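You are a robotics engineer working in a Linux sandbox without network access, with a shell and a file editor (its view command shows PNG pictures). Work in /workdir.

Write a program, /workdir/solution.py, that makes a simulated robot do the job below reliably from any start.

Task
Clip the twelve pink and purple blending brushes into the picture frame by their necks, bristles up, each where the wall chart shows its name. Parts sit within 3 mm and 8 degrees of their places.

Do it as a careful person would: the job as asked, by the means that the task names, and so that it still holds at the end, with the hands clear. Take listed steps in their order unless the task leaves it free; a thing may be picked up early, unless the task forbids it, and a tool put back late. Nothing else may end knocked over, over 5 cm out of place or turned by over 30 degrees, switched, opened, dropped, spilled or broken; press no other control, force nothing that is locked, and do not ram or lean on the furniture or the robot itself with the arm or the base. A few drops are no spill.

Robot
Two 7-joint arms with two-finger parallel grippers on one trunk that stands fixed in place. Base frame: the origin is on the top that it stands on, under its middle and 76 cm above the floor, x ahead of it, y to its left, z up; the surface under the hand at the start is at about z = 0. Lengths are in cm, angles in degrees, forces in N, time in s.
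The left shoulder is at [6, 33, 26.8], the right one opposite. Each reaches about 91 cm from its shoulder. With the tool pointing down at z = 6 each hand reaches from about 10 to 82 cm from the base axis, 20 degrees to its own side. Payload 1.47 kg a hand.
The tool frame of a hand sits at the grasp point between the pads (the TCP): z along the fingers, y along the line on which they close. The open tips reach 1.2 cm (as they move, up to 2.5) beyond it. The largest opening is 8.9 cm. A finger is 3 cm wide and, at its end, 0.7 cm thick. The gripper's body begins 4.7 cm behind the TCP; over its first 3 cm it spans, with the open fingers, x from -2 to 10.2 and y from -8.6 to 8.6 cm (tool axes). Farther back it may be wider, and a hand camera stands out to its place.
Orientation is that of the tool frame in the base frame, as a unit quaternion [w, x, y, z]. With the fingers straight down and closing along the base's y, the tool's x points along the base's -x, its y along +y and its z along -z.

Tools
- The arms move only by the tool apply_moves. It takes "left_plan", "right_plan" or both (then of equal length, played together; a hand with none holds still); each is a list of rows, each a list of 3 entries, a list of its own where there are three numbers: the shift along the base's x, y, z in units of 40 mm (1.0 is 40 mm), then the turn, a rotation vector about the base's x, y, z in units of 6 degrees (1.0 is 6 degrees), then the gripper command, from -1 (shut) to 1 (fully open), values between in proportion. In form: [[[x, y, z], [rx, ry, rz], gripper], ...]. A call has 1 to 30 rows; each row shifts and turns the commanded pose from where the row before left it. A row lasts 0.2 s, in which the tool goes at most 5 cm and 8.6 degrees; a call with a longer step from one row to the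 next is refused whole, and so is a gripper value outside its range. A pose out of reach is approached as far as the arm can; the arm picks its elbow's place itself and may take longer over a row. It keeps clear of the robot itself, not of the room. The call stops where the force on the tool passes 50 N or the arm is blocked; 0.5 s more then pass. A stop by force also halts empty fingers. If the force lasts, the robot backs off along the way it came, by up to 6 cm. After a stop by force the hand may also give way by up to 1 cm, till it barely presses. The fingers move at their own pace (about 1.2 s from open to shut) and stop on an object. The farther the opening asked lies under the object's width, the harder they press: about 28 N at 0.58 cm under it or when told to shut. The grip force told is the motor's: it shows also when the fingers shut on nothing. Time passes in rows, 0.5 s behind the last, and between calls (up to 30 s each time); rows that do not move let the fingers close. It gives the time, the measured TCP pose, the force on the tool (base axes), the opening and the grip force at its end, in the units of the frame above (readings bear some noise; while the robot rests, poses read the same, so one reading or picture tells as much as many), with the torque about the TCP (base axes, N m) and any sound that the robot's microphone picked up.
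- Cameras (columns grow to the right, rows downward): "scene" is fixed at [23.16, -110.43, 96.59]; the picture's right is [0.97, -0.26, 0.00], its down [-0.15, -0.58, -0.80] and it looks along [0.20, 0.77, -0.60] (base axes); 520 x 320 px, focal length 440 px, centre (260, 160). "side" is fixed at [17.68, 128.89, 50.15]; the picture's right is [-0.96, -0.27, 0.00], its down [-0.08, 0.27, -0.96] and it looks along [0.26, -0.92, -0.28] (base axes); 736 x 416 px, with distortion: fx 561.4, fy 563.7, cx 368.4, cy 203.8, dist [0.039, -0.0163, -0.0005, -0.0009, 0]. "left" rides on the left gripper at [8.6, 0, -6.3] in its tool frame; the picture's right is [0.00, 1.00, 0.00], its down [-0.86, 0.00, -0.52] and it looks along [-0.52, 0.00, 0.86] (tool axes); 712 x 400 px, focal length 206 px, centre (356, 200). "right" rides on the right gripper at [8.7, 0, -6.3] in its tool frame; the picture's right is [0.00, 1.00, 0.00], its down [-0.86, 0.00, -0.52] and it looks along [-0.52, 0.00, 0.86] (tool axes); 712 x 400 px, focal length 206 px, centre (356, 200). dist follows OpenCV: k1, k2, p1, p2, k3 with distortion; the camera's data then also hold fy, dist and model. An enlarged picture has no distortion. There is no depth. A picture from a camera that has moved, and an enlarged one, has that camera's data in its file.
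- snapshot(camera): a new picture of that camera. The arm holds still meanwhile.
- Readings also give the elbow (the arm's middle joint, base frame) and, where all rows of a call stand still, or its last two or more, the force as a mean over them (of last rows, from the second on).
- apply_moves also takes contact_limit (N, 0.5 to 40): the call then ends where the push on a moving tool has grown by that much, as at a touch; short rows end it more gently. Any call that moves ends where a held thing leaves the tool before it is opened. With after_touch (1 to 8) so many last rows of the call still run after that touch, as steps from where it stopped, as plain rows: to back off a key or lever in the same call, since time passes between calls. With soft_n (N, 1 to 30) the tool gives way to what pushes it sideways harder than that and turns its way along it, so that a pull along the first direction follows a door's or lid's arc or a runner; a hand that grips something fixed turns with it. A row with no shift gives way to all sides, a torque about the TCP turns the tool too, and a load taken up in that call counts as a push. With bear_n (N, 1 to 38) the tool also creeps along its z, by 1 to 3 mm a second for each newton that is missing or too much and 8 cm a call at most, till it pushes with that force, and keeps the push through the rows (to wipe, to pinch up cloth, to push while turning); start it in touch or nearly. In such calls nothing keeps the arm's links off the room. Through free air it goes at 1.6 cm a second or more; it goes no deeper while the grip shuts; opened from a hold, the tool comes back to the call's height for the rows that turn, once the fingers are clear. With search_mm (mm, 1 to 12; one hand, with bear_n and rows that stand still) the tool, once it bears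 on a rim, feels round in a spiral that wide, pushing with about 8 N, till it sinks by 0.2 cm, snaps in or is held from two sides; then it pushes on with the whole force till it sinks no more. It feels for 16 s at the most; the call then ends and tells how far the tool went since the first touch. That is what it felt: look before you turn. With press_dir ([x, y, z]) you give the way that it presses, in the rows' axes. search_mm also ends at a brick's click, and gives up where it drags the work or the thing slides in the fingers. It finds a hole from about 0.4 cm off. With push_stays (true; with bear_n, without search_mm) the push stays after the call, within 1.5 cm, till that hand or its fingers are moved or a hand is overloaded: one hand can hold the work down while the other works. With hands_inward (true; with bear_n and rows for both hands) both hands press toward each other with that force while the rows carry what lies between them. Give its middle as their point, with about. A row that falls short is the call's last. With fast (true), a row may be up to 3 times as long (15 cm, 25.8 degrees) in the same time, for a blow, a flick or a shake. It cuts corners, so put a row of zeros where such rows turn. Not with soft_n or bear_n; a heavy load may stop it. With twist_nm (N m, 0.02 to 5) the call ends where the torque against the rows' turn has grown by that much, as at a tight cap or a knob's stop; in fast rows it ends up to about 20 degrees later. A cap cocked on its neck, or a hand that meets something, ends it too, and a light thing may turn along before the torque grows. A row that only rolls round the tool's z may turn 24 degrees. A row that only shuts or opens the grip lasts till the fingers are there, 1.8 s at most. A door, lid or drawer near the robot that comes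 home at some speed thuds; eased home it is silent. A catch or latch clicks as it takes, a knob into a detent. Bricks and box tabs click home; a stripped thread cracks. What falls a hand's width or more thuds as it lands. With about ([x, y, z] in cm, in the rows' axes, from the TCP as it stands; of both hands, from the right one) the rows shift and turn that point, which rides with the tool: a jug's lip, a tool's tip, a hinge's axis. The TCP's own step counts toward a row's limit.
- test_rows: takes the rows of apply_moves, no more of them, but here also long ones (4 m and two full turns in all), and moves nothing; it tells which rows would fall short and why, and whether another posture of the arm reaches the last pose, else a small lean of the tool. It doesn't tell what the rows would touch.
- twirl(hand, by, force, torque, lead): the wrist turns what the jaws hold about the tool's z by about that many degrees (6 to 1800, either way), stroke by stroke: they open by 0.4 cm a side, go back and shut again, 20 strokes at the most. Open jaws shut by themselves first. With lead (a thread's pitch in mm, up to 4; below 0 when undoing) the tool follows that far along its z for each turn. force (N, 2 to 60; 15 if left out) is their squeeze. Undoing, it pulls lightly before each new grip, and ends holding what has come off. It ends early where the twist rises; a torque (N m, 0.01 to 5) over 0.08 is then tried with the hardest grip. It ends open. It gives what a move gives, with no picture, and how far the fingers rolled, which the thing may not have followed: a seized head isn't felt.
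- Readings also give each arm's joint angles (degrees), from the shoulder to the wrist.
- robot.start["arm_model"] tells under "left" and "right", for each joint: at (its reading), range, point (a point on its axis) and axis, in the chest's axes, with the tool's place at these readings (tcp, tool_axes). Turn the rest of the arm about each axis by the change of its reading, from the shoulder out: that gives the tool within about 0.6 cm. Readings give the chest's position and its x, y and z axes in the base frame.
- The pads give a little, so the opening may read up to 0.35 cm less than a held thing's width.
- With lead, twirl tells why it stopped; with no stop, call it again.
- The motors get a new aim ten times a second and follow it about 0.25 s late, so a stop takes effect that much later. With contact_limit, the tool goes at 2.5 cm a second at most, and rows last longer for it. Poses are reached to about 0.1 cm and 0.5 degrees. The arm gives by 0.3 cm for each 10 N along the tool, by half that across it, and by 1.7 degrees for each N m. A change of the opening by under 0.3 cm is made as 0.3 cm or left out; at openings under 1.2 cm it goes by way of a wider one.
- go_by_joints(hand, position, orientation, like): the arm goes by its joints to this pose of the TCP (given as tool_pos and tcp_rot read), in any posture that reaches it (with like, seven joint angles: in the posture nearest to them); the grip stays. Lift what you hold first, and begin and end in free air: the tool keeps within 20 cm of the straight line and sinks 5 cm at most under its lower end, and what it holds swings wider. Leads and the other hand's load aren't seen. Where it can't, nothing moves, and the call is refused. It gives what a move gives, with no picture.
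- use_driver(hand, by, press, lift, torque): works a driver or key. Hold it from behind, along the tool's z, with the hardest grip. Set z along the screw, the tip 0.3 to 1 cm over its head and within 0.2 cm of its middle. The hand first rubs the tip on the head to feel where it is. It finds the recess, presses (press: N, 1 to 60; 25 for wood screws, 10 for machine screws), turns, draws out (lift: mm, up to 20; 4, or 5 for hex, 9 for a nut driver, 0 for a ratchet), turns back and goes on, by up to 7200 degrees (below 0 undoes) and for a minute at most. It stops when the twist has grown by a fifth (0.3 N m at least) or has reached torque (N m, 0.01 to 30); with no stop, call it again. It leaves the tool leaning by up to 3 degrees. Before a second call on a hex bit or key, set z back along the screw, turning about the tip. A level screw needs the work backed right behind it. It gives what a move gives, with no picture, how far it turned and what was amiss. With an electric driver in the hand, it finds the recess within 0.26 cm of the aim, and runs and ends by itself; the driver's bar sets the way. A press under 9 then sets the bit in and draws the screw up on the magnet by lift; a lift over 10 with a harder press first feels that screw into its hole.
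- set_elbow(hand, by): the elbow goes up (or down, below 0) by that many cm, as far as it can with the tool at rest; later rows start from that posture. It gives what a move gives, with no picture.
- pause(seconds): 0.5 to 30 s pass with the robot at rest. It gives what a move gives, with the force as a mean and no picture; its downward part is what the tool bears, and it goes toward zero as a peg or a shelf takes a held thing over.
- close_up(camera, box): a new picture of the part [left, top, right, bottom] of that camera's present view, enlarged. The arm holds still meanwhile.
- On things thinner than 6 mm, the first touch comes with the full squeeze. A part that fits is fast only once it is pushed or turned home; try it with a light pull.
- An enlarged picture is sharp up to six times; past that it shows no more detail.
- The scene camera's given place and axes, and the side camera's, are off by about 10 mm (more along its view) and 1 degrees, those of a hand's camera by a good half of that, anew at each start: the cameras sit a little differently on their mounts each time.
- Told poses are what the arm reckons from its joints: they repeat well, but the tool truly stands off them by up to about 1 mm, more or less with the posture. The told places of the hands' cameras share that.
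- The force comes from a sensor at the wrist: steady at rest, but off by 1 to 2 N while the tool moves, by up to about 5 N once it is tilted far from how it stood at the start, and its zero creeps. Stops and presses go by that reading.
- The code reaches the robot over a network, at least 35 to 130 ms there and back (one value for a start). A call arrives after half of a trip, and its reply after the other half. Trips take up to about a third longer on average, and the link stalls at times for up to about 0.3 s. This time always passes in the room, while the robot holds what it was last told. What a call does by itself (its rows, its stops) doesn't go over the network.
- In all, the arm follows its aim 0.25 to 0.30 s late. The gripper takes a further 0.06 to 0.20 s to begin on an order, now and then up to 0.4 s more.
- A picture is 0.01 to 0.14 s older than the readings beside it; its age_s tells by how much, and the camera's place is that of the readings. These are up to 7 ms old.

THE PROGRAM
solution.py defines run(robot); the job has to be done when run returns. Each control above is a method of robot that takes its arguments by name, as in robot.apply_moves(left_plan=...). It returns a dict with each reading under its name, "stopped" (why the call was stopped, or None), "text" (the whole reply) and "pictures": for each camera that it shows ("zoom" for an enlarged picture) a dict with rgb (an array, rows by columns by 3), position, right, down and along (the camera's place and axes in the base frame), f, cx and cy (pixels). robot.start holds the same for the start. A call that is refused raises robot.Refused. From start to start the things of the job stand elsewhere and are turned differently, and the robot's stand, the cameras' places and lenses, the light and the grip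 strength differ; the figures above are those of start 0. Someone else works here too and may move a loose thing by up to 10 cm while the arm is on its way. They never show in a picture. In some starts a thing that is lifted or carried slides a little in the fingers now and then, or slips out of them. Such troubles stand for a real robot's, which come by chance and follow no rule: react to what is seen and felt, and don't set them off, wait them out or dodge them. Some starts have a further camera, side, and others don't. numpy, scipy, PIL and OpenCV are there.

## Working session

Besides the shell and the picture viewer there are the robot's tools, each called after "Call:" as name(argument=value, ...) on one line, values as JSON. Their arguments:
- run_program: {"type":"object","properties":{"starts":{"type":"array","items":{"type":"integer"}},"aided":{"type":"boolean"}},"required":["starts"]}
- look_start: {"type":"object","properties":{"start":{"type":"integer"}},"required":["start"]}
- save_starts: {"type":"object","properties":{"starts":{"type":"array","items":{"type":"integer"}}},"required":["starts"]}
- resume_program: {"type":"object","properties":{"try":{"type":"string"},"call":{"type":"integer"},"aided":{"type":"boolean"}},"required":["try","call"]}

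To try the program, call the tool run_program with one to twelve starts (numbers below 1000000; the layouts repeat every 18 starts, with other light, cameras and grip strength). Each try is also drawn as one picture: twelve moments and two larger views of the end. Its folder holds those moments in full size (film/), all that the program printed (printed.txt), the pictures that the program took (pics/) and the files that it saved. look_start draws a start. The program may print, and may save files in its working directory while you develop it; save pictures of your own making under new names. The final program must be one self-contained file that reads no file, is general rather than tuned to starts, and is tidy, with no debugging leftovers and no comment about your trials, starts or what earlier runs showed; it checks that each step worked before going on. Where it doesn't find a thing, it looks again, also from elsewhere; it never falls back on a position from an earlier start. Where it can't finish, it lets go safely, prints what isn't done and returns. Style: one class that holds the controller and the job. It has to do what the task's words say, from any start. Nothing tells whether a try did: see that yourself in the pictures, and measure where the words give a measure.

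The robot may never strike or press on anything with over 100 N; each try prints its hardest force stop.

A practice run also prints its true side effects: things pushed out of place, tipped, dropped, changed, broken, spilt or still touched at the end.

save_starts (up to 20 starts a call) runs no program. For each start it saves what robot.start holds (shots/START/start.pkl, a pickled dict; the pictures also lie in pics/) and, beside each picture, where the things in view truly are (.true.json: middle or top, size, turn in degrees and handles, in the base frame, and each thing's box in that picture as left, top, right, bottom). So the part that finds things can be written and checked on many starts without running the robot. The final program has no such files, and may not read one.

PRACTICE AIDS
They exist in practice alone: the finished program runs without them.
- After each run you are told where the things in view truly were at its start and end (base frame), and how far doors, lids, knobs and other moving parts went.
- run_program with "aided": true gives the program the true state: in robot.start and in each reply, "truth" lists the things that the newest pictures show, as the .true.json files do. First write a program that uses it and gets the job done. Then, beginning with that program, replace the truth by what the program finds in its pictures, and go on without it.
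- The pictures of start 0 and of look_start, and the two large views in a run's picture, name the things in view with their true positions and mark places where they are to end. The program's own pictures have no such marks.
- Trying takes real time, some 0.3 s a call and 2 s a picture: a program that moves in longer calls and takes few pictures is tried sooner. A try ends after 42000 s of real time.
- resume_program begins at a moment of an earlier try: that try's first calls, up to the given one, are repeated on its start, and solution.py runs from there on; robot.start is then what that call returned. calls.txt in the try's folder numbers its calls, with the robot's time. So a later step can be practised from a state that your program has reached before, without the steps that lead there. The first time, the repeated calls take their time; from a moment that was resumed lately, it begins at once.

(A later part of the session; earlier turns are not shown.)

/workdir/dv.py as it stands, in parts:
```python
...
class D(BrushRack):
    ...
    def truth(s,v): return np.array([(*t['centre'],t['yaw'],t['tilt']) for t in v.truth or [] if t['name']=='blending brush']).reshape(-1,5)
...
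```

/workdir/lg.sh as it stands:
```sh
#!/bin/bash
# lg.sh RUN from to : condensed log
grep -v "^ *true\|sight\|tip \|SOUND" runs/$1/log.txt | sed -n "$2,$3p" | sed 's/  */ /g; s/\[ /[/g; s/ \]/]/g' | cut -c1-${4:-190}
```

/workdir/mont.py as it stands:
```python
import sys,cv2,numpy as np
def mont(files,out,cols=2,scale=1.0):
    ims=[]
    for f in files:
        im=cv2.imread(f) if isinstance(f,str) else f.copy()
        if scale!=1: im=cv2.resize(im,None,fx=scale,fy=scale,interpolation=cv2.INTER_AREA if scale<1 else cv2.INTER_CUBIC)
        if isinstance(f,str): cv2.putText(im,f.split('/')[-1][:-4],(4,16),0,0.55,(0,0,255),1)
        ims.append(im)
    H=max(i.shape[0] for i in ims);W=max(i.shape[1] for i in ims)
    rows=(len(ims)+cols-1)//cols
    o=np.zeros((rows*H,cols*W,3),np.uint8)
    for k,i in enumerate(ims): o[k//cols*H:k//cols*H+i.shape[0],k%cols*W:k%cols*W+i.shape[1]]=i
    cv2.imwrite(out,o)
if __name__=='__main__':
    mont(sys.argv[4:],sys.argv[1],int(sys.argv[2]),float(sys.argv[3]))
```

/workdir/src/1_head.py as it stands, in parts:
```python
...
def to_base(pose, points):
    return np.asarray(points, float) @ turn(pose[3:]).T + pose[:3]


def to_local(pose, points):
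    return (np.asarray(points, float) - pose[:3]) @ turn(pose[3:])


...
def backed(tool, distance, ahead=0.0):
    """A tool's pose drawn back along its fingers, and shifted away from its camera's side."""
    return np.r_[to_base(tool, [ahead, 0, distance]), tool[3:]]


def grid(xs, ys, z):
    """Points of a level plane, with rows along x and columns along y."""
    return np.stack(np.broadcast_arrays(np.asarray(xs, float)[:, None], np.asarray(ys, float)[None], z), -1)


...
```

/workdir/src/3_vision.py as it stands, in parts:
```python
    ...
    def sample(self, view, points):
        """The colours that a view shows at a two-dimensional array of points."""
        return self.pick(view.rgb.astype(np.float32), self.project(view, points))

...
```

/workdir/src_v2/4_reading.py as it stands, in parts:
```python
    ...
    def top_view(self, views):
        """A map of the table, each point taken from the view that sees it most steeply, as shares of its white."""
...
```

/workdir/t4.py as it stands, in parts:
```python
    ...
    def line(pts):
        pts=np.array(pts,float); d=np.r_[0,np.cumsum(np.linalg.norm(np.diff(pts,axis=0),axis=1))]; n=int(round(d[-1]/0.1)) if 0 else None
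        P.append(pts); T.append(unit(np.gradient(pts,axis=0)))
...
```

```bash
cd /workdir && f(){ ./lg.sh $1 1 999 $4 | grep -v "examine.* 14 \|search(\|MISS rise" | awk -v a="$2" -v b="$3" '$0~a{p=1} p{print; if(++n>=b)exit}'; }; f 021_start90 "1735s v292" 12 330; grep -n "1468s" -B6 runs/021_start90/log.txt | head -12 | cut -c1-330; echo; grep -n "check_all" -B42 runs/021_start93/log.txt | grep -v "^[0-9]*-  *[0-9]*s v" | head -34 | sed 's/  */ /g; s/held.*q \[/q [/' | cut -c1-150; grep -c "SLIP" runs/021_start*/log.txt
```

```text
 1735s v292 examine [23.8 -2.39] 3 [([23.7, -2.5, 1.8, 36.6, -13.2, 173.1], 0.58)]
 1747s v293 take right [23.67 -2.47 1.83 36.5 -13.23 173.14] (-1.5, 180, 0) op 1.81 q 0.59
1773s [3644] v293 turn_over(right) -> None
1781s [3653] v293 lay_down(left, 0.00) -> None
 1805s v297 take left [54.26 27.83 0.58 -0.11 -0. -0.] (-3.5, 180, 0) op 1.92 q 0.81
 1814s v298 TROUBLE the brush has tipped too far in the fingers
1828s [3777] v298 lay_down(left) -> None
 1853s v304 examine [15.86 -4.04] 3 [([15.9, -4.0, 0.5, -60.0, 0.1, 1.1], 0.74)]
 MISS take right [15.9 -4.1 4.3 -60.1 -0. 0.] [17.1 -6.2 7.9 -60.1 0.1 -0.1] [130. -44. -70. 160. -54. 54. -13.] clock: 1882.3 left_tool_pos: [42.56, 19.41, 4.12] left_tcp_rot: [0.073, 0.694, 0.713, -0.074] left_force: [-6.9, -0.1, 18.0] left_still pressing with:
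 MISS take right [15.9 -4.1 2.7 -60.1 -0. 0.] [17.1 -6.1 7.7 -60.1 0.2 0.1] [131. -43. -70. 160. -54. 53. -13.] clock: 1888.7 left_tool_pos: [42.56, 19.41, 4.12] left_tcp_rot: [0.073, 0.694, 0.713, -0.074] left_force: [-6.8, -0.1, 18.1] left_still pressing with:
 MISS take right [15.9 -4.1 7.2 -60.1 -0. 0.] [17.1 -6.1 7.8 -60.1 0.1 0.2] [130. -42. -69. 160. -53. 52. -14.] clock: 1891.2 left_tool_pos: [42.56, 19.42, 4.12] left_tcp_rot: [0.073, 0.694, 0.713, -0.074] left_force: [-7.0, 0.0, 18.1] left_still pressing with: 
 1891s v308 TROUBLE the fingers did not get the brush
257-         true  [54.5 -5.4  2.1  1.   0. ] seen-true [ 0.08 -0.09  0.    0.02]
258-1433s [2839] v250 FILL 5 True frame [46.79  4.42  0.9   1.24  0.    0.  ]
259-   MISS rise left [ 57.1  19.2  12.  -89.1 -12.3   0.5] [ 56.9  19.2  11.  -89.  -12.    0.1] [ 73.  46. -75. 112.  62.  70.  63.] clock: 1438.5 left_tool_pos: [56.86, 19.23, 11.0] left_tcp_rot: [0.075, 0.697, 0.709, -0.073] left_force: [0.7, 0.2, 0.7] left_wrist_torque: [0.0, 0.0
260-   1467s v253 take right [ 19.64 -24.08   0.58 282.74  -0.     0.  ] (0.0, 180, 35) op 1.0 q 0.79
261-         true take [ 19.7 -24.1   1.2 -78.    0. ] seen-true [-0.06  0.02 -0.    0.74]
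262-   MISS rise right [ 19.6 -23.8   8.8 102.3  35.   -0.1] [ 19.7 -23.8   4.3 102.3  35.   -0.1] [175.  72. -87. 166.  52.  74.  98.] clock: 1467.8 left_tool_pos: [42.06, 18.94, 4.17] left_tcp_rot: [0.076, 0.694, 0.712, -0.072] left_force: [-4.3, 1.6, 17.5] left_still pressing with: 
263: 1468s v253 lay_down FAILED the brush could not be lifted
264:  1468s v253 TROUBLE the brush could not be lifted
265-   MISS rise right [ 19.7 -23.8   8.8 102.3  35.   -0.1] [ 19.8 -23.7   5.  102.3  35.   -0.1] [175.  80. -88. 166.  54.  80.  94.] clock: 1468.5 left_tool_pos: [42.06, 18.94, 4.17] left_tcp_rot: [0.076, 0.694, 0.712, -0.072] left_force: [-4.7, 1.7, 18.0] left_still pressing with: 
266: 1468s v253 lay_down FAILED the brush could not be lifted

298- true exam [ 16.8 -10.5 1.1 58. 83. ] seen-true [-0.04 -0.04 0. -0.25]
299-1430s [3822] v281 search(11, [15.98 -9.93]) -> B[ 16.25 -10.21 1. 57.75 -1.18 80.31]
301- true take [ 16.8 -10.5 1.1 57. 83. ] seen-true [-0.02 0.04 0. 0.85]
302-1448s [3842] v282 lay_down(right, -1.00) -> None
305- true exam [ 16.8 -10.5 1.1 57. 83. ] seen-true [-0.1 0. -0.01 0.51]
306-1466s [3870] v288 search(11, [15.91 -9.9 ]) -> B[ 16.18 -10.17 0.99 57.51 -1.22 80.2 ]
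308- true take [ 16.8 -10.5 1.1 57. 83. ] seen-true [-0.11 0.03 -0.01 0.6 ]
309-1483s [3892] v289 lay_down(right, -1.00) -> None
312- true exam [ 16.8 -10.5 1.1 59. 83. ] seen-true [-0.06 0.02 -0.01 -0.04]
313-1500s [3916] v295 search(11, [ 16.02 -10.01]) -> B[ 16.21 -10.17 0.98 58.96 -1.05 79.78]
315- true take [ 16.7 -10.5 1.1 58. 83. ] seen-true [ 0.04 0.07 -0.01 1.06]
316-1518s [3937] v296 lay_down(right, -1.00) -> None
317-1518s [3937] v296 FILL 11 False frame [45.93 9.71 0.9 0.49 0. 0. ]
318- sight [ 0.32 0.07 0. -0.64] frame+ [0.08 0. ] q [0.46 0.54]
319- true [53.7 20.1 2.1 2. 0. ] seen-true [0.17 0.05 0. 0.92]
320- sight [-0.11 0.11 0. -0.57] frame+ [0.02 0. ] q [0.4 0.5]
321- true [53.6 15.8 2.1 1. 0. ] seen-true [-0.12 0.03 0. 0. ]
322- sight [-0.08 0.09 0. 0.52] frame+ [-0.04 0.02] q [0.41 0.54]
323- true [53.7 11.3 2.1 0. 0. ] seen-true [-0.08 0.12 0. 0.59]
324- sight [-0.08 0.01 0. 0.58] frame+ [-0.04 -0.06] q [0.49 0.58]
325- true [53.7 6.7 2.1 0. 0. ] seen-true [-0.09 -0.05 0. 0.15]
326- sight [0.01 0.11 0. 0.49] frame+ [ 0. -0.02] q [0.46 0.61]
327- true [53.9 3.3 2.1 0. 0. ] seen-true [-0.13 0.01 0. 0.06]
328- sight [0.1 0. 0. 0.17] frame+ [0. 0.02] q [0.52 0.72]
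329- true [53.8 -0.5 2.1 0. 0. ] seen-true [-0.06 0.05 0. 0.24]
330- sight [ 0.05 -0.09 0. -1.51] frame+ [0. 0.1] q [0.43 0.62]
331- true [38.4 19. 2.1 -1. 0. ] seen-true [-0.16 0.11 0. 0.05]
332- sight [-0.04 -0. 0. -0.11] frame+ [-0.02 -0.02] q [0.4 0.72]
333- true [38.4 15.1 2.1 0. 0. ] seen-true [-0.09 0.12 0. -0.54]
334- sight [-0.09 -0.06 0. -0.66] frame+ [0. 0.04] q [0.45 0.5 ]
335- true [38.4 11.1 2.1 0. 0. ] seen-true [-0.14 0.14 0. -0.09]
336- sight [-0.01 -0. 0. 0.1 ] frame+ [-0.02 -0.14] q [0.52 0.72]
337- true [38.6 7.2 2.1 1. 0. ] seen-true [-0.13 -0.03 0. -0.33]
338- sight [-0.1 0. 0. -0.95] frame+ [ 0. -0.02] q [0.51 0.78]
runs/021_start101/log.txt:0
runs/021_start90/log.txt:4
runs/021_start93/log.txt:3
runs/021_start95/log.txt:0
```

```bash
cd /workdir && cat > t18.py <<'E'
from dv import *
ims=[]
for run in sys.argv[1:]:
    s=D(run); V=[]
    for k,v in enumerate(s.V[:40]):
        if v['tag'].startswith('calibrate') or v['tag'] in('look_at<find_frame','look_at<look_around'):
            V.append(s.v(k))
            if 'find_clips' in s.V[k+1]['tag'] : pass
        if 'take' in v['tag']: break
    n=[i for i,v in enumerate(V) if 'look_around' in v.tag][3]; V=V[:n+1]
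    top=s.top_view(V); im=np.clip(top[...,::-1]*220,0,255).astype(np.uint8)
    im2=im.copy(); im2[s.free<2.2]=im2[s.free<2.2]*0.6
    ims.append(np.ascontiguousarray(im2[::-1,::-1]))
cv2.imwrite('tmp/m.png',np.vstack([np.hstack(ims[i:i+2]) for i in range(0,len(ims),2)]))
E
python t18.py 021_start101 021_start93 021_start95 021_start90
```

```text
(no output)
```

View /workdir/tmp/m.png

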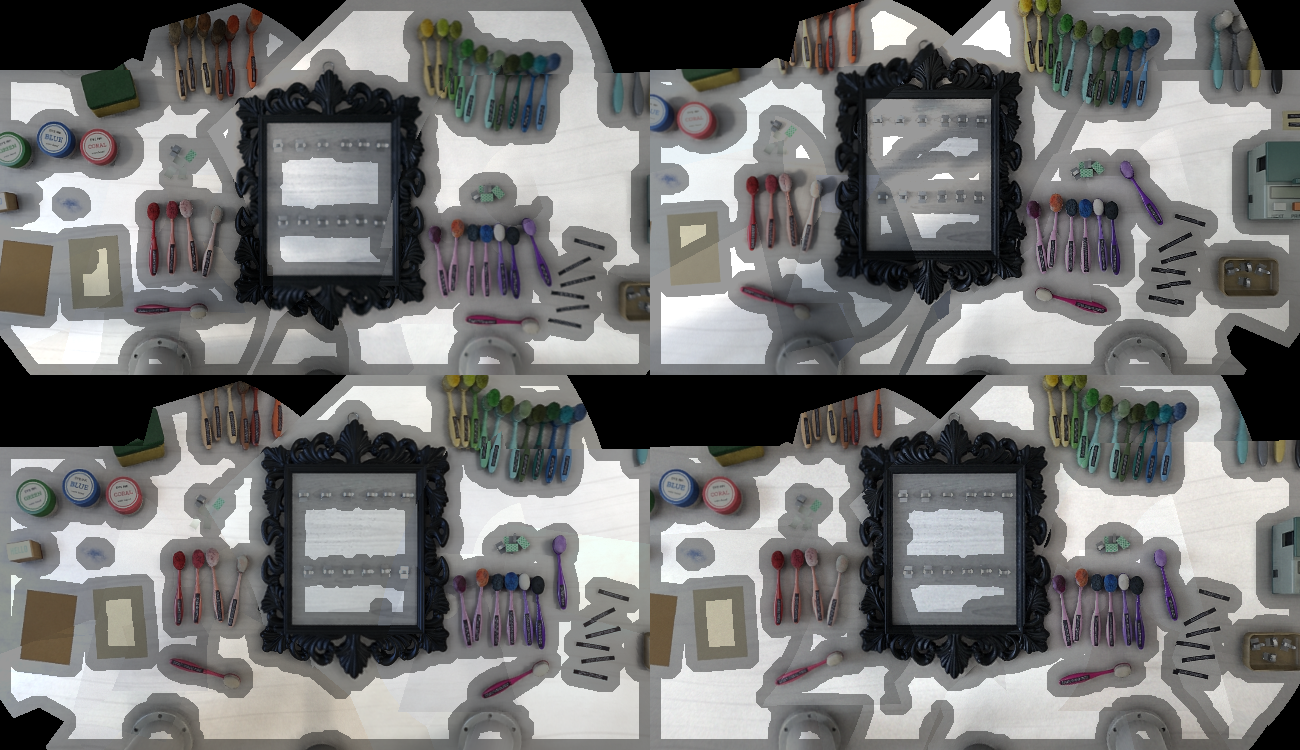

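```bash
cd /workdir && f(){ ./lg.sh $1 1 999 $4 | grep -v "examine.* 14 \|search(" | awk -v a="$2" -v b="$3" '$0~a{p=1} p{print; if(++n>=b)exit}'; }; f 021_start90 "1891s v308" 12 200; ./lg.sh 021_start90 1 999 150 | tail -42 | head -14; grep -n "SLIP\|INJECT\|FILL" runs/021_start90/log.txt | sed 's/stopped in row.*measured one//; s/  */ /g' | cut -c1-130 | head -22; python - <<'E'
import sys; sys.path.insert(0,'/workdir')
from dv import *
s=D('021_start90'); last=None
for k,v in enumerate(s.V):
    T=s.truth(SimpleNamespace(**v))
    for t in T:
        if t[0]>52 and 13<t[1]<16.5 and t[2]<2.3:
            if last is None or abs(t[3]-last)>1.5: print(k,v['clock'],v['tag'],t); last=t[3]
E
```

```text
 1891s v308 TROUBLE the fingers did not get the brush
 MISS rise left [42.6 19.4 12. -88.4 -11.9 -0.2] [42.5 19.4 11.3 -88.5 -12. -0.2] [104. 70. -102. 140. 78. 90. 54.] clock: 1892.6 left_tool_pos: [42.48, 19.43, 11.26] left_tcp_rot: [0.074, 0.694, 0.71
 1916s v314 examine [15.86 -4.05] 3 [([15.8, -4.0, 0.4, -60.1, 0.0, -0.6], 0.77)]
 MISS take right [16.4 -4.9 4.3 -60.1 -0. -0.] [17.2 -6.2 7.6 -60.2 -0.2 0.1] [135. -51. -74. 159. -60. 60. -9.] clock: 1944.0 left_tool_pos: [42.54, 19.31, 4.15] left_tcp_rot: [0.077, 0.696, 0.711, -
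 MISS take right [16.4 -4.9 2.7 -60.1 -0. -0.] [17.1 -6.3 7.5 -60.1 -0.2 0.1] [134. -51. -74. 159. -60. 60. -8.] clock: 1950.6 left_tool_pos: [42.54, 19.31, 4.15] left_tcp_rot: [0.077, 0.696, 0.711, -
 MISS take right [16.4 -4.9 7.2 -60.1 -0. -0.] [17.1 -6.3 7.6 -60.1 -0.1 0.1] [134. -51. -74. 159. -60. 60. -9.] clock: 1952.9 left_tool_pos: [42.54, 19.31, 4.15] left_tcp_rot: [0.077, 0.696, 0.711, -
 1953s v317 TROUBLE the fingers did not get the brush
 MISS rise left [42.5 19.3 12. -88.8 -12. 0.4] [42.4 19.3 11.3 -88.9 -11.9 0.2] [104. 71. -103. 140. 78. 90. 54.] clock: 1954.3 left_tool_pos: [42.42, 19.33, 11.31] left_tcp_rot: [0.075, 0.696, 0.71, 
 1980s v323 examine [15.85 -4.06] 3 [([15.9, -4.0, 0.5, -60.1, 0.0, 0.6], 0.72)]
 MISS take right [16.7 -5.5 4.3 -59.9 -0. -0.] [17.2 -6.3 7.4 -60.3 0.2 0.] [138. -60. -76. 158. -66. 68. -5.] clock: 2008.2 left_tool_pos: [42.5, 19.48, 4.12] left_tcp_rot: [0.074, 0.695, 0.712, -0.0
 2015s v326 take right [15.82 -3.96 0.58 300.11 -0. -0.] (1.8, 0, 0) op 0.84 q 0.72
 MISS rise right [16.7 -5.6 8.8 -59.7 -0.3 0.3] [16.7 -5.6 5. -59.7 -0.3 0.2] [142. -54. -82. 158. -69. 60. -3.] clock: 2015.9 left_tool_pos: [42.5, 19.48, 4.12] left_tcp_rot: [0.074, 0.694, 0.712, -0
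2296s [4939] v363 search(0, [55.13 14.48]) -> B[55.23 14.51 1.48 20.2 0. 0.]
 2322s v365 TROUBLE the fingers did not get the brush
 MISS rise right [59.2 -9.4 12. 91.9 -0.2 -0.4] [58.9 -9.4 10.7 91.7 0.2 -0.2] [78. 64. -80. 95. 64. 78. 77.] clock: 2327.7 left_tool_pos: [43.39, 18.
 2333s v368 examine [55.24 14.46] 14 []
 2347s v371 examine [55.31 14.47] 3 [([55.3, 14.5, 1.5, 19.9, 1.8, -15.0], 0.55)]
2355s [5089] v372 search(0, [55.24 14.46]) -> B[55.32 14.5 1.48 20.5 0. -0.]
Traceback (most recent call last):
 File "solution.py", line 1565, in run
 d.run()
 ~~~~~^^
 File "solution.py", line 1444, in run
 self.attempt('Stopped early', self.do_job)
 ~~~~~~~~~~~~^^^^^^^^^^^^^^^^^^^^^^^^^^^^^^
 File "solution.py", line 1439, in attempt
3: INJECT 110.0 [52.75 11.86 4.49 2.06 0.01 0.12]
13: INJECT 156.9 [ 48.13 17.32 14.92 24.23 1.4 -170.33]
28: SLIP 282.1 [ 47.55 44.17 5.96 150.12 -19.96 -0.16] [ 56.31 -10.49 4.35 90.41 -0.4 -0.57]
46:337s [445] v70 FILL 0 True frame [45.33 4.17 0.9 0.26 0. 0. ]
49: INJECT 350.7 [52.98 7.72 4.46 1.26 0.12 -0.23]
68:440s [619] v86 FILL 1 True frame [45.5 4.23 0.9 0.49 0. 0. ]
71: INJECT 453.3 [48.99 9.42 6.76 -1.95 0.46 0.21]
98: INJECT 741.3 [54.07 28.13 6.27 -0.34 0.11 -0.16]
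107: SLIP 786.9 [ 42.82 26.27 8.82 -163.79 0.36 -0.06] [ 57.22 -10.27 4.35 90.97 -0.32 -0.16]
124:844s [1358] v149 FILL 2 True frame [46.09 4.17 0.9 0.97 0. 0. ]
128: INJECT 878.1 [ 16.1 47.27 6.69 -42.31 0.14 -0.2 ]
137: INJECT 929.1 [ 14.07 53.99 3.64 -29.78 -0.08 0.09]
174:1135s [2134] v195 FILL 6 True frame [46.19 4.26 0.9 1.14 0. 0. ]
190:1203s [2289] v205 FILL 3 True frame [46.52 4.32 0.9 1.27 0. 0. ]
210:1239s [2407] v215 FILL 4 True frame [46.52 4.32 0.9 1.27 0. 0. ]
258:1433s [2839] v250 FILL 5 True frame [46.79 4.42 0.9 1.24 0. 0. ]
274: SLIP 1520.2 [ 42.08 18.93 4.18 -88.45 -11.85 0. ] [18.03 -5.1 8.81 44.31 -0.11 -0.04]
297: SLIP 1689.8 [ 42.14 18.97 4.18 -88.53 -11.86 0.01] [ 28.47 3. 8.77 -163.79 -0.34 -0.05]
350:2018s [4219] v326 FILL 7 False frame [47.29 4.85 0.9 1.42 0. 0. ]
379:2029s [4275] v326 FILL 8 False frame [47.29 4.85 0.9 1.42 0. 0. ]
408:2040s [4327] v326 FILL 9 False frame [47.29 4.85 0.9 1.42 0. 0. ]
437:2052s [4381] v326 FILL 10 False frame [47.29 4.85 0.9 1.42 0. 0. ]
69 334.1 sight<sight [52.9 14.7  2.2  2.   0. ]
90 455.5 examine<examine [53.1 14.   2.1 12.   0. ]
128 743.5 examine<examine [53.7 13.8  2.1 20.   0. ]
```

```bash
cd /workdir && python - <<'E'
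import sys; sys.path.insert(0,'/workdir')
from dv import *
s=D('021_start101'); b=np.array([35.3,19.05,0.58,-0.3,0,0])
for k in (57,65,73,81,89,97,105,113,121):
    v=s.V[k]; t=backed(v['tool'],-5.5,-3.5); print(k,to_local(b,to_base(t,[0,0,-2.5])),t[3:],v['opening'])
s.frame=s.V[57]['frame']
V=[s.v(k) for k in (54,53,52)]
pts=to_base(s.frame,grid(np.arange(12,-24,-0.06),np.arange(26,8,-0.06),0.1))
v=s.v(55); print(v.tag)
im=s.sample(v,pts)[...,::-1].astype(np.uint8).copy()
for y in (12.5,19): cv2.line(im,(int((26-y)/0.06),0),(int((26-y)/0.06),600),(0,0,255),1)
cv2.imwrite('tmp/m.png',np.rot90(im))
E
head -c 600 runs/021_start101/calls.txt; grep -n "^1[0-9][0-9]\b" runs/021_start101/calls.txt | sed -n 50,62p | cut -c1-200
```

```text
57 [-3.54  0.26 -0.36] [-180.     -0.34   -0.46] 2.5
65 [-3.86  0.29 -0.39] [179.54  -0.23  -0.11] 2.4
73 [-2.93  0.18 -0.41] [-180.     -0.46   -0.34] 2.4
81 [ 1.83  0.13 -0.47] [-180.     -0.34   -0.23] 0.99
89 [ 1.29  0.05 -0.44] [-179.88   -0.34   -0.46] 1.22
97 [ 1.88  0.08 -0.46] [-0.23  0.11 -0.  ] 1.02
105 [ 1.15 -0.17 -0.57] [ 0.   -0.11 -0.34] 1.25
113 [ 0.31  0.01 -0.37] [179.89   0.11  -0.11] 1.6
121 [2.59 0.09 0.14] [179.58  19.92  -0.42] 1.02
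look_at<look_around
1 0.1 s test_rows
2 5.9 s apply_moves
3 6.0 s test_rows
4 8.6 s apply_moves
5 8.7 s snapshot
6 8.8 s close_up
7 9.1 s test_rows
8 15.7 s apply_moves
9 17.7 s apply_moves
10 17.8 s snapshot
11 17.9 s test_rows
12 19.3 s apply_moves
13 19.4 s snapshot
14 19.5 s test_rows
15 20.9 s apply_moves
16 21.0 s snapshot
17 21.1 s test_rows
18 23.1 s apply_moves
19 23.2 s snapshot
20 23.3 s test_rows
21 26.7 s apply_moves
22 26.8 s snapshot
23 26.9 s test_rows
24 31.8 s apply_moves
25 31.8 s snapshot
26 33.5 s test_rows
27 35.7 s apply_moves
28 35.8 s snapshot
29 35.9 s test_rows
30 37.3 s apply_moves
31 149:149 184.9 s close_up
150:150 185.0 s test_rows
151:151 186.6 s apply_moves
152:152 186.7 s close_up
153:153 193.4 s test_rows
154:154 194.6 s apply_moves
155:155 194.7 s snapshot
156:156 195.8 s close_up
157:157 196.0 s test_rows
158:158 196.1 s test_rows
159:159 198.1 s apply_moves
160:160 198.2 s close_up
161:161 200.1 s apply_moves
```

View /workdir/tmp/m.png

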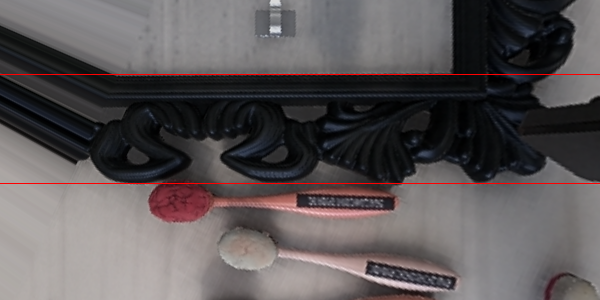

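```bash
cd /workdir; wc -l src/*.py; cat src/1_head.py src/2_control.py
```

```text
  217 src/1_head.py
  141 src/2_control.py
  327 src/3_vision.py
  184 src/4_reading.py
  185 src/5_job.py
  396 src/6_handling.py
  122 src/dev_tail.py
 1572 total
"""Clips twelve labelled blending brushes into a picture frame, in the order of the wall chart.

Lengths are in cm and angles in degrees. A pose is [x, y, z, yaw, pitch, roll]. A brush's own x runs
along its middle line toward its head, its z the way of its bristles. A clip's own y runs from its
mouth to its back. A tool with no pitch or roll points straight down, with its camera behind it.
"""
from itertools import product
from types import SimpleNamespace

import cv2
import numpy as np
from scipy.interpolate import PchipInterpolator
from scipy.optimize import least_squares, linear_sum_assignment
from scipy.spatial.transform import Rotation

SIDE = {'left': 1, 'right': -1}
OTHER = {'left': 'right', 'right': 'left'}
DOWN = np.diag([-1.0, 1.0, -1.0])
WIDE_OPEN = 8.88
FINGER_TIP = 2.5          # how far nearly shut fingers reach past the TCP
FINGER_THICKNESS = 0.75
TIP_HEIGHT = 0.17         # height of the fingertips above what a brush lies on when it is taken
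PICTURE = np.array([712, 400])
CAMERA_PLACE = np.array([8.65, 0, -6.3])
CAMERA_AXES = np.array([[0, 1, 0], [-0.856, 0, -0.517], [-0.517, 0, 0.856]]).T
CRUISE = 12.0             # heights of the TCP for an empty hand, for carrying and for a change of posture
CARRY = 8.8
HIGH = 21.0
MEETING = (42.0, 20.0)    # how far ahead and how high the hands meet to pass a brush
VIEWING = (5.5, 3.5)      # how far the tool is drawn back and shifted from a grasp to see a brush steeply
LETTER = 16               # height in pixels at which lettering is compared

# Sections of handle and neck: place along the brush, half width, half thickness, height of the middle.
HANDLE = np.array([
    [-7.46, 0.00, 0.00, 0.10], [-7.38, 0.29, 0.13, 0.09], [-7.14, 0.47, 0.24, 0.07], [-6.48, 0.70, 0.38, 0.03],
    [-5.44, 0.87, 0.53, 0.01], [-4.19, 0.95, 0.59, 0.00], [-2.94, 0.92, 0.58, 0.00], [-1.94, 0.79, 0.50, 0.00],
    [-0.94, 0.61, 0.40, 0.00], [0.06, 0.44, 0.31, 0.00], [1.26, 0.33, 0.25, 0.00], [2.46, 0.28, 0.24, 0.00],
    [3.60, 0.30, 0.25, 0.00]])
# Sections of the head: height, half length, half width.
HEAD = np.array([
    [-0.58, 0.00, 0.00], [-0.53, 0.85, 0.55], [-0.32, 1.48, 0.92], [-0.02, 1.73, 1.13], [0.19, 1.84, 1.17],
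    [0.42, 1.79, 1.15], [0.65, 1.68, 1.12], [1.26, 1.72, 1.18], [1.62, 1.42, 0.98], [1.86, 0.00, 0.00]])
HEAD_MIDDLE = 5.62
BRUSH_AXIS = 0.58         # height of a lying brush's middle line
NECK = 3.13               # the place along the brush that sits in the clip
GRIP = -3.5               # the place along the brush where it is held for clipping

LEVEL = np.array([1, 1, 0, 10, 0, 0])     # how far a fit may move a brush whose height and tilt are known
FREE = np.array([1, 1, 1, 10, 10, 20])    # and one that may lie in any way

# Grasps: the place along the brush, and the yaw and pitch of the tool against it.
CLIPPING_GRASPS = [(GRIP, 180, 0), (GRIP - 0.5, 180, 0), (GRIP + 0.5, 180, 0)]
OTHER_GRASPS = list(product([1.0, 1.8, 0.0, -1.5, -4.2, -6.0, HEAD_MIDDLE], [180, 0], [0, 20, -20, 35, 50]))

# Poses of the left hand for calibrating its camera, mirrored for the right one: x, y, z, yaw, pitch.
SURVEY = [(32, 28, 22, 180, 31), (30, 28, 20, 180, 0), (28, 26, 16, 180, -25), (28, 26, 12, 180, 15),
          (32, 28, 16, 110, 0), (36, 26, 18, -105, 10)]

FRAME_INSIDE = (30.6, 25.0)
BACKING = 0.9             # height of the frame's backing
RIM = 2.0                 # height of the frame's rim
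RIM_WIDTH = 6.5
# The line of a clip's tongue from its lip to its back: place across the clip, height above the backing.
TONGUE = np.array([[-0.88, 0.79], [-0.7, 0.69], [-0.45, 0.74], [-0.1, 0.86], [0.45, 0.9], [0.62, 0.87]])
MOUTH = -1.65             # where the neck comes down, across from the middle of a clip's plate
SEAT = 0.17               # where the neck sits in the clip
ON_TONGUE = 0.64          # how much higher the neck lies on top of the tongue than under it
HOLD_DOWN = 18            # newtons with which the frame is held


def require(condition, trouble):
    if not condition:
        raise RuntimeError(trouble)


def without(things, *these):
    return [thing for thing in things if not any(thing is this for this in these)]


def wrap(angle):
    return (angle + 180) % 360 - 180


def difference(pose, other):
    return np.r_[pose[:3] - other[:3], wrap(pose[3:] - other[3:])]


def same_place(pose, other):
    return (np.abs(difference(pose, other)[[0, 1, 3]]) < [0.8, 0.8, 6]).all()


def turn(angles):
    return Rotation.from_euler('ZYX', angles, degrees=True).as_matrix()


def pose_of(position, matrix):
    return np.r_[position, Rotation.from_matrix(matrix).as_euler('ZYX', degrees=True)]


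def to_base(pose, points):
    return np.asarray(points, float) @ turn(pose[3:]).T + pose[:3]


def to_local(pose, points):
    return (np.asarray(points, float) - pose[:3]) @ turn(pose[3:])


def compose(pose, relative):
    """The pose that `relative`, given in the axes of `pose`, has in the base frame."""
    return pose_of(to_base(pose, relative[:3]), turn(pose[3:]) @ turn(relative[3:]))


def invert(pose):
    return pose_of(to_local(pose, [0, 0, 0]), turn(pose[3:]).T)


def about(pivot, angles):
    """The change of a pose that turns it about one of its own points."""
    return np.r_[pivot - turn(angles) @ pivot, angles]


def unrolled(pose):
    return np.r_[pose[:5], 0]


def varied(pose, along, across, up, yaw, pitch):
    """A pose under all combinations of these shifts and turns."""
    changes = np.array(list(product(along, across, up, yaw, pitch, [0])), float)
    return np.c_[to_base(unrolled(pose), changes[:, :3]), pose[3:] + changes[:, 3:]]


def raised(pose, height):
    return np.r_[pose[:2], height, pose[3:]]


def backed(tool, distance, ahead=0.0):
    """A tool's pose drawn back along its fingers, and shifted away from its camera's side."""
    return np.r_[to_base(tool, [ahead, 0, distance]), tool[3:]]


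def grid(xs, ys, z):
    """Points of a level plane, with rows along x and columns along y."""
    return np.stack(np.broadcast_arrays(np.asarray(xs, float)[:, None], np.asarray(ys, float)[None], z), -1)


def corners(xs, ys, zs):
    return np.array(list(product(xs, ys, zs)), float)


def unit(vectors):
    return vectors / np.maximum(np.linalg.norm(vectors, axis=-1, keepdims=True), 1e-9)


def half_width(along):
    head = 1.17 * np.sqrt(np.maximum(1 - ((along - HEAD_MIDDLE) / 1.85) ** 2, 0))
    return np.maximum(np.interp(along, HANDLE[:, 0], HANDLE[:, 1], 0, 0), head)


def rim_height(points):
    """The height of the frame above its backing at these points, which are given in its axes."""
    out = (np.abs(points[..., :2]) - np.array(FRAME_INSIDE) / 2).max(-1)
    return np.interp(out, [-0.05, 0, 1.75], [0, 0.28, RIM - BACKING])


def around(pose, length=7.9, width=1.6):
    """The corners of a box that holds a brush at this pose."""
    return to_base(pose, corners([-length, length], [-width, width], [-0.6, 1.9]))


def loose_brush(pose, quality, colour, tumbled=False):
    """What is known of a brush: how it lies, how well it is seen, how its label reads, and which grasps failed."""
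    return SimpleNamespace(pose=pose, quality=quality, colour=colour, tumbled=tumbled, reading=None, failed=[])


def brush_surface():
    """Points, normals and edges of a mesh of the brush in its own axes."""
    ring = np.linspace(0, 2 * np.pi, 32, endpoint=False)
    cos, sin = np.cos(ring), np.sin(ring)
    a = PchipInterpolator(np.arange(len(HANDLE)), HANDLE)(np.linspace(0.1, len(HANDLE) - 1, 60)).T[..., None]
    b = PchipInterpolator(np.arange(len(HEAD)), HEAD)(np.linspace(0.1, len(HEAD) - 1.1, 19)).T[..., None]
    parts = [np.stack(np.broadcast_arrays(a[0], a[1] * cos, a[3] + a[2] * sin), -1),
             np.stack(np.broadcast_arrays(HEAD_MIDDLE + b[1] * cos, b[2] * sin, b[0]), -1)]
    points = np.vstack(parts)
    normals = np.vstack([np.cross(np.roll(p, -1, 1) - np.roll(p, 1, 1), np.gradient(p, axis=0)) for p in parts])
    index = np.arange(points.size // 3).reshape(-1, len(ring))
    rings = np.delete(index[:-1], len(parts[0]) - 1, 0).ravel()
    edges = np.r_[np.c_[index.ravel(), np.roll(index, -1, 1).ravel()], np.c_[rings, rings + len(ring)]]
    return points.reshape(-1, 3), unit(normals).reshape(-1, 3), edges


def clip_edges():
    """Points on the edges of a clip's tongue and plate in its own axes, and the directions of these edges."""
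    arc, across = np.radians(np.linspace(15, 165, 9)), np.linspace(*TONGUE[[0, -1], 0], 16)
    lines = [np.c_[0.32 * np.cos(arc), TONGUE[0] + np.sin(arc)[:, None] * [-0.2, 0.19]],
             np.linspace([-0.27, 0.87, 0.63], [0.27, 0.87, 0.63], 6)]
    for side in (1, -1):
        lines += [np.c_[np.full(16, 0.32 * side), across, np.interp(across, *TONGUE.T)],
                  np.linspace([1.2 * side, -0.65, 0.18], [1.2 * side, 0.65, 0.18], 12)]
        lines += [np.linspace([0.5 * side, y, 0.18], [1.08 * side, y, 0.18], 5) for y in (-0.77, 0.77)]
    return np.vstack(lines), unit(np.vstack([np.gradient(line, axis=0) for line in lines]))


def frame_edge(depths):
    """Points at these distances outside the frame's inner edge, in its axes: one row for each distance."""
    share = np.linspace(-1, 1, 100)
    edge = np.r_[share + 1j, share - 1j, 1j * share + 1, 1j * share - 1]
    edge = edge.real * FRAME_INSIDE[0] / 2 + 1j * edge.imag * FRAME_INSIDE[1] / 2
    ring = edge + np.array(depths)[:, None] * np.repeat([1j, -1j, 1, -1], 100)
    return np.dstack([ring.real, ring.imag, np.zeros(ring.shape)])


SURFACE, NORMALS, EDGES = brush_surface()
CLIP_POINTS, CLIP_DIRECTIONS = clip_edges()
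CELL = 0.2                # the map of the table: its step and its points
TABLE = grid(np.arange(5, 80, CELL), np.arange(-65, 65, CELL), 1.2)


class BrushRack:
    """The controller of both arms and the job that they do."""

    def __init__(self, robot):
        self.robot = robot
        self.now = dict(robot.start)
        self.grip = {hand: WIDE_OPEN for hand in SIDE}
        self.mount = {hand: np.zeros(6) for hand in SIDE}
        self.names = []           # the name that the chart shows for each clip
        self.frame = None         # pose of the frame's inside
        self.clips = []           # poses of the clips in the frame's axes, in the chart's order
        self.free = None          # map of the distance to the nearest thing on the table
        self.brushes = []         # the brushes that lie loose
        self.legible = 1.0        # the likeness to a name that a label has when it gives that name
        self.clipped = set()      # the clips whose brushes sit in them
        self.last_seen = []       # the brush for each clip as it was last seen or held
        self.carried = None       # the brush in hand
        self.holder = None        # the hand that holds the frame down, and the row that it holds it for

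    # ---------------------------------------------------------------- moving

    def call(self, name, **arguments):
        """Calls one of the robot's tools, keeps the readings, and makes sure that a carried brush is still there."""
        reply = getattr(self.robot, name)(**arguments)
        self.now.update(reply)
        brush = self.carried
        if brush:
            brush.pose = compose(self.pose(brush.hand), brush.held)
            if 'left the tool' in str(reply['stopped']) or self.now[brush.hand + '_opening'] < 0.25:
                self.carried = None
                raise RuntimeError('the brush slipped out of the fingers')
        return reply

    def pose(self, hand):
        w, x, y, z = self.now[hand + '_tcp_rot']
        return pose_of(self.now[hand + '_tool_pos'], Rotation.from_quat([x, y, z, w]).as_matrix() @ DOWN)

    def row(self, hand, shift=(0, 0, 0), spin=(0, 0, 0)):
        return [[float(v) / 4 for v in shift], [float(v) / 6 for v in spin], 2 * self.grip[hand] / WIDE_OPEN - 1]

    def rows(self, hand, poses, stride, swing):
        """Rows that lead through these poses in steps of at most `stride` cm and `swing` degrees."""
        rows, here = [], self.pose(hand)
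        for goal in poses:
            change = difference(goal, here)
            count = int(np.ceil(max(np.linalg.norm(change[:3]) / stride, np.abs(change[3:]).sum() / swing) - 0.01))
            for _ in range(count):
                after = here + change / count
                spin = Rotation.from_matrix(turn(after[3:]) @ turn(here[3:]).T).as_rotvec(degrees=True)
                rows.append(self.row(hand, after[:3] - here[:3], spin))
                here = after
        return rows or [self.row(hand)]

    def move(self, hand, *poses, stride=4.0, **options):
        """Goes through these poses. False if the hand was stopped or fell short."""
        rows = self.rows(hand, poses, stride, 8.0)
        for first in range(0, len(rows), 30):
            if self.call('apply_moves', **{hand + '_plan': rows[first:first + 30]}, **options)['stopped']:
                return False
        miss = np.abs(difference(poses[-1], self.pose(hand)))
        return miss[:3].max() < 0.6 and miss[3:].max() < 3

    def reaches(self, hand, *poses):
        return 'fall short' not in self.robot.test_rows(**{hand + '_plan': self.rows(hand, poses, 25, 45)})['text']

    def set_grip(self, hand, opening):
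        self.grip[hand] = float(np.clip(opening, 0, WIDE_OPEN))
        self.call('apply_moves', **{hand + '_plan': [self.row(hand)]})
        return self.now[hand + '_opening']

    def rise(self, hand, height):
        pose = self.pose(hand)
        return pose[2] > height - 0.3 or self.move(hand, raised(pose, height), stride=2.5)

    def shoulder(self, hand):
        return np.array(self.robot.start['arm_model'][hand]['point'][0][:2])

    def bearing(self, hand, place):
        x, y = place[:2] - self.shoulder(hand)
        return np.degrees(np.arctan2(y, x))

    def joint_sense(self, hand):
        return np.sign(self.robot.start['arm_model'][hand]['axis'][0][2])

    def route(self, hand, goal, height):
        """Poses that lead up to `height`, across and down to the goal, turning the way that the wrist allows."""
        start, end = (raised(pose, max(pose[2], height)) for pose in (self.pose(hand), goal))
        change, sense = difference(end, start), self.joint_sense(hand)
        wrist = self.now[hand + '_joint angles'][6] + sense * (
            self.bearing(hand, end) - self.bearing(hand, start) - change[3])
        if abs(wrist) > 185:
            change[3] += 360 * sense * np.sign(wrist)
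        across = np.array([start, start + change / 2, end])
        if abs(change[3]) > 60:       # a wide turn needs room between the hand and its shoulder
            out = across[:, :2] - self.shoulder(hand)
            across[:, :2] += unit(out) * np.maximum(27 - np.linalg.norm(out, axis=1, keepdims=True), 0)
        return [start, *across, end, goal]

    def travel(self, hand, goal, height=CRUISE):
        """Goes to a pose over the top of what lies on the table, if need be in another posture of the arm."""
        route = self.route(hand, goal, height)
        if self.reaches(hand, *route):
            return self.move(hand, *route)
        bearing, sense = self.bearing(hand, goal), self.joint_sense(hand)
        upright = [sense * bearing, -10, 0, 130, 0, 60, np.clip(wrap(sense * (bearing - goal[3]) - 180), -170, 170)]
        x, y, z, w = Rotation.from_matrix(turn(goal[3:]) @ DOWN).as_quat().tolist()
        try:
            self.rise(hand, HIGH)
            self.call('go_by_joints', hand=hand, position=raised(goal, max(goal[2], HIGH))[:3].tolist(),
                      orientation=[w, x, y, z], like=[float(angle) for angle in upright])
        except self.robot.Refused:
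            return False
        return self.reaches(hand, goal) and self.move(hand, goal)

    def park(self, hand):
        """Takes an empty hand out of the other's way."""
        self.release_frame(hand)
        place = np.r_[self.shoulder(hand) + [27, 14 * SIDE[hand]], HIGH]
        if np.linalg.norm(self.pose(hand)[:3] - place) > 2:
            self.travel(hand, np.r_[place, self.bearing(hand, place) + 180, 0, 0])

    def make_room(self, hand, place):
        """Frees this hand for work at a place, and takes the other one away if it is near."""
        self.release_frame(hand)
        other = OTHER[hand]
        if SIDE[other] * (self.pose(other)[1] - place[1]) < (22 if self.holder else 30):
            self.park(other)

    def go_above(self, hand, place, height):
        """Brings a hand's camera to about this far above a place. False if it can't get there."""
        self.make_room(hand, place)
        self.grip[hand] = WIDE_OPEN
        bearing, distance = self.bearing(hand, place), np.linalg.norm(place[:2] - self.shoulder(hand))
        reach = np.clip(distance, 31, 62)
        angles = [bearing + 180, 15 - np.degrees(np.arctan2(reach - distance, height)), 0]
        camera = np.r_[self.shoulder(hand), height] + turn([bearing, 0, 0]) @ [reach, 0, 0]
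        return self.travel(hand, np.r_[camera - turn(angles) @ DOWN @ CAMERA_PLACE, angles])

    def look_at(self, hand, place, height):
        return self.snapshot(hand) if self.go_above(hand, place, height) else None
```

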